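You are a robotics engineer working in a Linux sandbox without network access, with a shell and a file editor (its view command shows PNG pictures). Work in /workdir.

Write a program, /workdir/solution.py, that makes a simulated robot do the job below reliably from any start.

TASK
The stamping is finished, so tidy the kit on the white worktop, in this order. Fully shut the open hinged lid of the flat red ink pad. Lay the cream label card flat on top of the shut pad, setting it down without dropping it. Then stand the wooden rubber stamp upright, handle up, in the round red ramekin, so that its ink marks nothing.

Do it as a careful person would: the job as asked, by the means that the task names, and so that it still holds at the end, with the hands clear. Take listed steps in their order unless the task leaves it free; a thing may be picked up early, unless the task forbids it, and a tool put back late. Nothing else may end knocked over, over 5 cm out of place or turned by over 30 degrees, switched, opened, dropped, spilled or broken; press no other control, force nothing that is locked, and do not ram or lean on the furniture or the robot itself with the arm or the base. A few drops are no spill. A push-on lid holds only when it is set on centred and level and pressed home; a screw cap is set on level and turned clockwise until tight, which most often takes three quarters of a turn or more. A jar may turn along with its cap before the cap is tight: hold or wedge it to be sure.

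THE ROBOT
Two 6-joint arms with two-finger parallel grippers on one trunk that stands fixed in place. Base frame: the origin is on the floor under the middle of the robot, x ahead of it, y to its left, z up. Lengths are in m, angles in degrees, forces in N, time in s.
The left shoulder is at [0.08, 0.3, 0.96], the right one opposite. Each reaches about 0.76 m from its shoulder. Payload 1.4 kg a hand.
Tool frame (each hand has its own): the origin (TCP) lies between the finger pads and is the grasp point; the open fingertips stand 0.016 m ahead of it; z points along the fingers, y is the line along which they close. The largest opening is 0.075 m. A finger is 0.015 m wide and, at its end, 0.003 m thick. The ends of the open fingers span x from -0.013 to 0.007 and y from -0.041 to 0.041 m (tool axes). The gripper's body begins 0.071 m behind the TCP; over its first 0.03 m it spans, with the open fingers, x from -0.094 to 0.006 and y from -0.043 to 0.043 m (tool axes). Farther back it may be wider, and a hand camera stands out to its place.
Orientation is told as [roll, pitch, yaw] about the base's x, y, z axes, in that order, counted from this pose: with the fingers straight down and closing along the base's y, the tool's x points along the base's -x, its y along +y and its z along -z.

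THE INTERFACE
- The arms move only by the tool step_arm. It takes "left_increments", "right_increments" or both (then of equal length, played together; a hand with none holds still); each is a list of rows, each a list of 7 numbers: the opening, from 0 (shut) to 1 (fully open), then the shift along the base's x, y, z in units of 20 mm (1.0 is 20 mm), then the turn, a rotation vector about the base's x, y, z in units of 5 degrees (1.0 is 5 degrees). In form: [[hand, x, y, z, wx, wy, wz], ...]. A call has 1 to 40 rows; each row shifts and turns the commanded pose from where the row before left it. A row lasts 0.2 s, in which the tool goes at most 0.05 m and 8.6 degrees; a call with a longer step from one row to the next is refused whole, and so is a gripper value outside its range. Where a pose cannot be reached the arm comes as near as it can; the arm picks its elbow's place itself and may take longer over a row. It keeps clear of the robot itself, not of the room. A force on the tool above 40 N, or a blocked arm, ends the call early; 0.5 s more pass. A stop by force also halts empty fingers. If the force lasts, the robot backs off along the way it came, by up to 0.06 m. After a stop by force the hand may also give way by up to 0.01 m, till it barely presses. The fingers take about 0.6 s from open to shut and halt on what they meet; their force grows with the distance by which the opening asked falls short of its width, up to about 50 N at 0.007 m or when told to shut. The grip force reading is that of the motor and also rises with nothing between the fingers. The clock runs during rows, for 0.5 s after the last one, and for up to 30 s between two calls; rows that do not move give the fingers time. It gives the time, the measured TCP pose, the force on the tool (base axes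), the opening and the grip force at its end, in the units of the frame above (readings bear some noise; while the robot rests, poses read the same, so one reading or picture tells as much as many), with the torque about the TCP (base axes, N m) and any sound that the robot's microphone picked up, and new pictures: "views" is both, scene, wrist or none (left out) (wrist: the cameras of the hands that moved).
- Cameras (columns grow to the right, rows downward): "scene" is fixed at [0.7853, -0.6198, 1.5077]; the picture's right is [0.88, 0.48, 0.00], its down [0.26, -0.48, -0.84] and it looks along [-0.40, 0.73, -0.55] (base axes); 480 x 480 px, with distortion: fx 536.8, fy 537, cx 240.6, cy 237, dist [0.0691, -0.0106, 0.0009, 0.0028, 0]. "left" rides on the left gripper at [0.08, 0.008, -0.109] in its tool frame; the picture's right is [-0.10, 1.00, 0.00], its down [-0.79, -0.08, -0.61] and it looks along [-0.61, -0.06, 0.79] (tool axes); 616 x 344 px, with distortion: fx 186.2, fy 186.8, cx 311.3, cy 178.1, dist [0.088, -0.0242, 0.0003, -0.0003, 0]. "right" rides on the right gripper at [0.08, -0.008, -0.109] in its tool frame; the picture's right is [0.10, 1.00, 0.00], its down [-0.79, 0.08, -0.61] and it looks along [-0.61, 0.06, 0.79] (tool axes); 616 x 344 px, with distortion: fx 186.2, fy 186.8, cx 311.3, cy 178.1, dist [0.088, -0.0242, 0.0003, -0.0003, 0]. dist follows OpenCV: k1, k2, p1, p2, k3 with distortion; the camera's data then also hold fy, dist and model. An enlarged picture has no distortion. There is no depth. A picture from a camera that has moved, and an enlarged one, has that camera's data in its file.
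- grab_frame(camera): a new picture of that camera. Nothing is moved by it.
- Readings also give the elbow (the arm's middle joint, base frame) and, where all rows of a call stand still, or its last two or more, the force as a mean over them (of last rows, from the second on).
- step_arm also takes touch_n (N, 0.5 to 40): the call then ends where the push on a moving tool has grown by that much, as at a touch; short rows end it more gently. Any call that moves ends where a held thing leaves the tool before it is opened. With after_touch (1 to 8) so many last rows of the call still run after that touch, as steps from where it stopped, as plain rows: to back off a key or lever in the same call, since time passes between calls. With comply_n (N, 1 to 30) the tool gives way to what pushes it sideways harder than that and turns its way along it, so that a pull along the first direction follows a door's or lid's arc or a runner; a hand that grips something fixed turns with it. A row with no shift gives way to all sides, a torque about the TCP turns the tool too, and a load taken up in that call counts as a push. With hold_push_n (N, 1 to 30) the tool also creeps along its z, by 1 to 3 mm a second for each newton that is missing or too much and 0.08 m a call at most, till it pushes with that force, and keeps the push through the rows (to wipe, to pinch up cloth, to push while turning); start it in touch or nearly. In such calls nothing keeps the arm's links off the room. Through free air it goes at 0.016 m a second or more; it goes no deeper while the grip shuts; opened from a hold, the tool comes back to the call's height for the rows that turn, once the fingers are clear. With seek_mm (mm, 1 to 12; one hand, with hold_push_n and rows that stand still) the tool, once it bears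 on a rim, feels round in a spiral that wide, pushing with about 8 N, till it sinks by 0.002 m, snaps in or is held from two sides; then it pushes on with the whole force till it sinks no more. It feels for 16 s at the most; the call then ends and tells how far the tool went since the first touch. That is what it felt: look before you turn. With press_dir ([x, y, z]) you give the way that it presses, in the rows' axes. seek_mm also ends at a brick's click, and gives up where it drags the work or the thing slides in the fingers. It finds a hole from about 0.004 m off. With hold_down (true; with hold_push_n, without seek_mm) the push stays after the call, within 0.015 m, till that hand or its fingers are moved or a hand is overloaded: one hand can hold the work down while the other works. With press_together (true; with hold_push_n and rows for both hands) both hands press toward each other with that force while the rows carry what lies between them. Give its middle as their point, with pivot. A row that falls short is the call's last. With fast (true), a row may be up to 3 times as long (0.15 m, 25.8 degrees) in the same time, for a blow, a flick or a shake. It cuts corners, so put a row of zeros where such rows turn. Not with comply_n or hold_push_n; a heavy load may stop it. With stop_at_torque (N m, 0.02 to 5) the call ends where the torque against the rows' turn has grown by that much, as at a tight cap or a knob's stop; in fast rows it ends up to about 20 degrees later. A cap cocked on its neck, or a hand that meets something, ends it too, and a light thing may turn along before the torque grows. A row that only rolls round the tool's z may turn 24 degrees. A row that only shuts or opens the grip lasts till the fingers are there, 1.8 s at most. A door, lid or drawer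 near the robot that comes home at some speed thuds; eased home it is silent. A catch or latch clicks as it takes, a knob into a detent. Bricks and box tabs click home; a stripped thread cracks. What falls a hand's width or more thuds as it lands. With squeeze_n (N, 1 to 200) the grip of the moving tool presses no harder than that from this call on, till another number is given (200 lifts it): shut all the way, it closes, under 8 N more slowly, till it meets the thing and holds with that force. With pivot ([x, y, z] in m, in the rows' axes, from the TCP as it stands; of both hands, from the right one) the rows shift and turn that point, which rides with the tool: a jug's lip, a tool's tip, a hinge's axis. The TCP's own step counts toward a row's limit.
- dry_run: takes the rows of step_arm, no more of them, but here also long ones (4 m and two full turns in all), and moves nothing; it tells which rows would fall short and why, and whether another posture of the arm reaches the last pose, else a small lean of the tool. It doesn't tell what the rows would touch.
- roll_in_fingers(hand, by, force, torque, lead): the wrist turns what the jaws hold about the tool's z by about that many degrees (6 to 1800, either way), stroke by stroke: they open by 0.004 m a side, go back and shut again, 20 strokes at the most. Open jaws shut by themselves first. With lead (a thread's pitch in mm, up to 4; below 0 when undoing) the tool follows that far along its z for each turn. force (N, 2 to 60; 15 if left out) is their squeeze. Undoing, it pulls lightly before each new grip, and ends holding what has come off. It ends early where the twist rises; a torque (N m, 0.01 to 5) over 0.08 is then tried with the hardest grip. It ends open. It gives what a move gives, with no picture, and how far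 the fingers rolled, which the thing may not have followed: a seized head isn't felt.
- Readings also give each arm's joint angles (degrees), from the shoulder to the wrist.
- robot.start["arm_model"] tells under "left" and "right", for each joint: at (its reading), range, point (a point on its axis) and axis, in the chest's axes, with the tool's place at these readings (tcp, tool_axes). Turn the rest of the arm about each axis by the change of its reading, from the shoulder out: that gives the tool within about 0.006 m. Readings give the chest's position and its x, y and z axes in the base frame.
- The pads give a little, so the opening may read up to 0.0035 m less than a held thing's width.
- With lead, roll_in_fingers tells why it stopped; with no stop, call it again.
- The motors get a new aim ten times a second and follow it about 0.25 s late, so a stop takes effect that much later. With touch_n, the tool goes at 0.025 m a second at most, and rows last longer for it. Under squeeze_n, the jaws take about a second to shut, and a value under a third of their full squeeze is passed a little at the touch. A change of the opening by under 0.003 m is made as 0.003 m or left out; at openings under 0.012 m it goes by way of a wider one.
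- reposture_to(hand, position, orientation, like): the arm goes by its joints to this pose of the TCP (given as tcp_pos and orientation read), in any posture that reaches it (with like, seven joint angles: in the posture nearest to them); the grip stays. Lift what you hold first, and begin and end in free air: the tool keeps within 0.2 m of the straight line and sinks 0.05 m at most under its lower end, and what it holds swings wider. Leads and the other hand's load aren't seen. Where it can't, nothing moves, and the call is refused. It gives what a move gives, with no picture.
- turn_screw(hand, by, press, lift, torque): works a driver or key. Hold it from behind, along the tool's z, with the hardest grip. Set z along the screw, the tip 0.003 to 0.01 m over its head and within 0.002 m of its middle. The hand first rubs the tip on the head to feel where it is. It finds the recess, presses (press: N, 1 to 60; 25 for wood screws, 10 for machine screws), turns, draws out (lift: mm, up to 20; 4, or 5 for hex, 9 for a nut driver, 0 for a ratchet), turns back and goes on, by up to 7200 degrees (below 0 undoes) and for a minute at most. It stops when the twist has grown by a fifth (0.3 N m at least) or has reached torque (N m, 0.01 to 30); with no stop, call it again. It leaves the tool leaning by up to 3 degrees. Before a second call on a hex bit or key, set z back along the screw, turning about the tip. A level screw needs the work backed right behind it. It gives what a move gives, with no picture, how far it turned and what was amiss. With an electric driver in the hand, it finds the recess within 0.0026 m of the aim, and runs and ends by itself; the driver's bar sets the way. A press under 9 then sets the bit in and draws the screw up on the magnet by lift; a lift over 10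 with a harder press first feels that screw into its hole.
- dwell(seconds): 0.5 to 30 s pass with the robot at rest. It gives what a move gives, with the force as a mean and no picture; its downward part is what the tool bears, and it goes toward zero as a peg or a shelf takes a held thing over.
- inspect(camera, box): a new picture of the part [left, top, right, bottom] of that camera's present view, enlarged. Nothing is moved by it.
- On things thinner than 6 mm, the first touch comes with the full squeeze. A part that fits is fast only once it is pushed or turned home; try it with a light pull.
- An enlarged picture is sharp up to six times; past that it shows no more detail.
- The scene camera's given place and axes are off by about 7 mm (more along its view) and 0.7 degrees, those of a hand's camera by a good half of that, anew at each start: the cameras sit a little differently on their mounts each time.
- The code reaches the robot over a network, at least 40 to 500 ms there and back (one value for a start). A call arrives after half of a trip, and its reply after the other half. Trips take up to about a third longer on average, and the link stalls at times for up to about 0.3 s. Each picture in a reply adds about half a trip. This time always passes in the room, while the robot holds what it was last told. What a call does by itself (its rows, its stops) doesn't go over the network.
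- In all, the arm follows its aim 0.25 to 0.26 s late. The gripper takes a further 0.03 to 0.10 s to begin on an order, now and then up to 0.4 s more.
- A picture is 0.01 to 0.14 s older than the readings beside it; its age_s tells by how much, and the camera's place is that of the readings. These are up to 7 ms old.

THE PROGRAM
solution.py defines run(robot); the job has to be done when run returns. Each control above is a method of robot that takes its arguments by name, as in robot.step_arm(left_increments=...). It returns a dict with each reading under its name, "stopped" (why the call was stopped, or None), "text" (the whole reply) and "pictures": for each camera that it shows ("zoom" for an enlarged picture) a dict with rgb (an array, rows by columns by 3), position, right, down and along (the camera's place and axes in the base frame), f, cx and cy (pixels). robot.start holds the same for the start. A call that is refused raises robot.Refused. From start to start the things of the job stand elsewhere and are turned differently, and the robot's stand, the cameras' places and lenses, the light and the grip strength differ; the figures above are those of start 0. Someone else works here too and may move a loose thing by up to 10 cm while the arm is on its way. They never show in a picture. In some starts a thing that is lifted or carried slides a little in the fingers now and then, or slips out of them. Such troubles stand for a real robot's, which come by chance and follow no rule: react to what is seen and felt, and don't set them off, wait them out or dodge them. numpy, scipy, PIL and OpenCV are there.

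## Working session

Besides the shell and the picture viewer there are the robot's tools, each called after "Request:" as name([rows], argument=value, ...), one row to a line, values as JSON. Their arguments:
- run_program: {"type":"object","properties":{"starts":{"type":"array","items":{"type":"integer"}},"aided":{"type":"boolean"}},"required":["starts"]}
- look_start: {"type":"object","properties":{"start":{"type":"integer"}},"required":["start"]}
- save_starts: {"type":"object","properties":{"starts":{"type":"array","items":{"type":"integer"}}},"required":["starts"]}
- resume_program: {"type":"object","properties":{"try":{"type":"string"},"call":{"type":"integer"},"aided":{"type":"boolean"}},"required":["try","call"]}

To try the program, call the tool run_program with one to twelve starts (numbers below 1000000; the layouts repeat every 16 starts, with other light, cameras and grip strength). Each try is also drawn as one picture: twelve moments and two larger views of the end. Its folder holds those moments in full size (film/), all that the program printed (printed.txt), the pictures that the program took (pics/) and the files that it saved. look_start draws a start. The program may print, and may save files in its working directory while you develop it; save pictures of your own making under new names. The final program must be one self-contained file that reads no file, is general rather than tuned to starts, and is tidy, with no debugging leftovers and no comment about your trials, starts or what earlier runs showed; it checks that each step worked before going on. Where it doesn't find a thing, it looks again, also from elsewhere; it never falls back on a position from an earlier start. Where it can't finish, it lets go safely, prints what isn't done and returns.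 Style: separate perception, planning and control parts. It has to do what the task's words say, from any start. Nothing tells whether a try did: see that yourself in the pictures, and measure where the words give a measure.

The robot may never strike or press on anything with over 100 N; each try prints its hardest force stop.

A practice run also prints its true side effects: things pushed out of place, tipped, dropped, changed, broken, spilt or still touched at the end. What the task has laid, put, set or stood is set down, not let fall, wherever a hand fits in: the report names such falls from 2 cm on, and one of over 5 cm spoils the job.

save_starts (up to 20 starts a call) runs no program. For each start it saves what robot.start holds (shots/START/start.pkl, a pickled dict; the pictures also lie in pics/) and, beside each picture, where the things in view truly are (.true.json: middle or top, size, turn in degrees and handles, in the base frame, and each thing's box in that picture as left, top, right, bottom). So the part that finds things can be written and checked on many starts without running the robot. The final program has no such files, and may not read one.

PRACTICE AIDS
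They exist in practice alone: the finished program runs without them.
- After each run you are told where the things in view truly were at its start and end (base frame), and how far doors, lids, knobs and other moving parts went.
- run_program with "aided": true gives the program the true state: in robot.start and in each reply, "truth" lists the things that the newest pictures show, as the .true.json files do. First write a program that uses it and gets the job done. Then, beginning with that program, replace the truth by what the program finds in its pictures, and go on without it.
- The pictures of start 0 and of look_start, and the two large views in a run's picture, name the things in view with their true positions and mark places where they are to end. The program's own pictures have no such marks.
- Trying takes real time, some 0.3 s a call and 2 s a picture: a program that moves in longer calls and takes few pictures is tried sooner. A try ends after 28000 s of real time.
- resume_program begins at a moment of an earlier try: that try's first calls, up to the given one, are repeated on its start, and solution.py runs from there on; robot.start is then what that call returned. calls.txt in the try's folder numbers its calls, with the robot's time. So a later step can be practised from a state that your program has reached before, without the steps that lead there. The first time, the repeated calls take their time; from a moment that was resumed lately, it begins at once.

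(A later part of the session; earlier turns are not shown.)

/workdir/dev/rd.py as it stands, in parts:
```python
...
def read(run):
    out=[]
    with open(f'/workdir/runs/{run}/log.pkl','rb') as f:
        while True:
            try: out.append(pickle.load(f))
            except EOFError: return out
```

View /workdir/pics/s326.png

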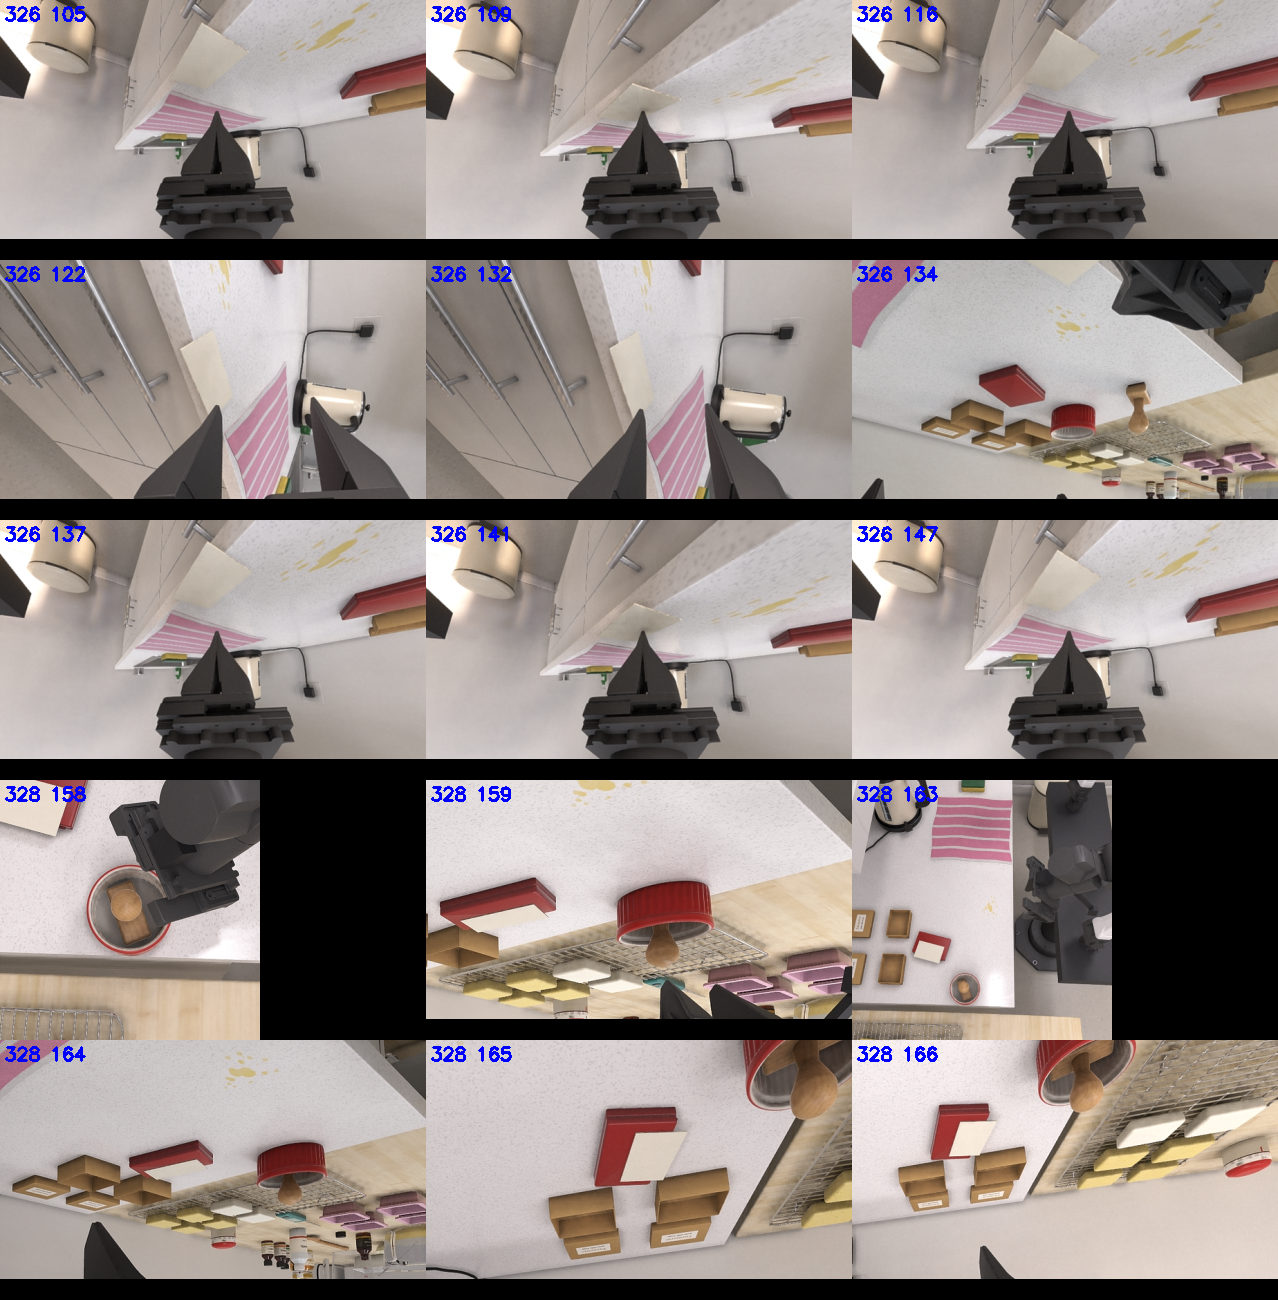

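```bash
cd /workdir && for d in runs/032_* runs/033_* runs/035_*; do cmp -s $d/solution.py solution.py || echo "differs $d"; grep -v "^Done" $d/printed.txt | sed "s|^|$d: |"; done; cat runs/032_*/printed.txt runs/033_*/printed.txt runs/035_*/printed.txt | grep -c "^Done"; python3 -c "import ast;ast.parse(open('solution.py').read());print('parses')"
```

```text
runs/033_start313: Not done: push the pad back to its place (it stays off).
runs/035_start326: The card is not in the fingers.
28
parses
```

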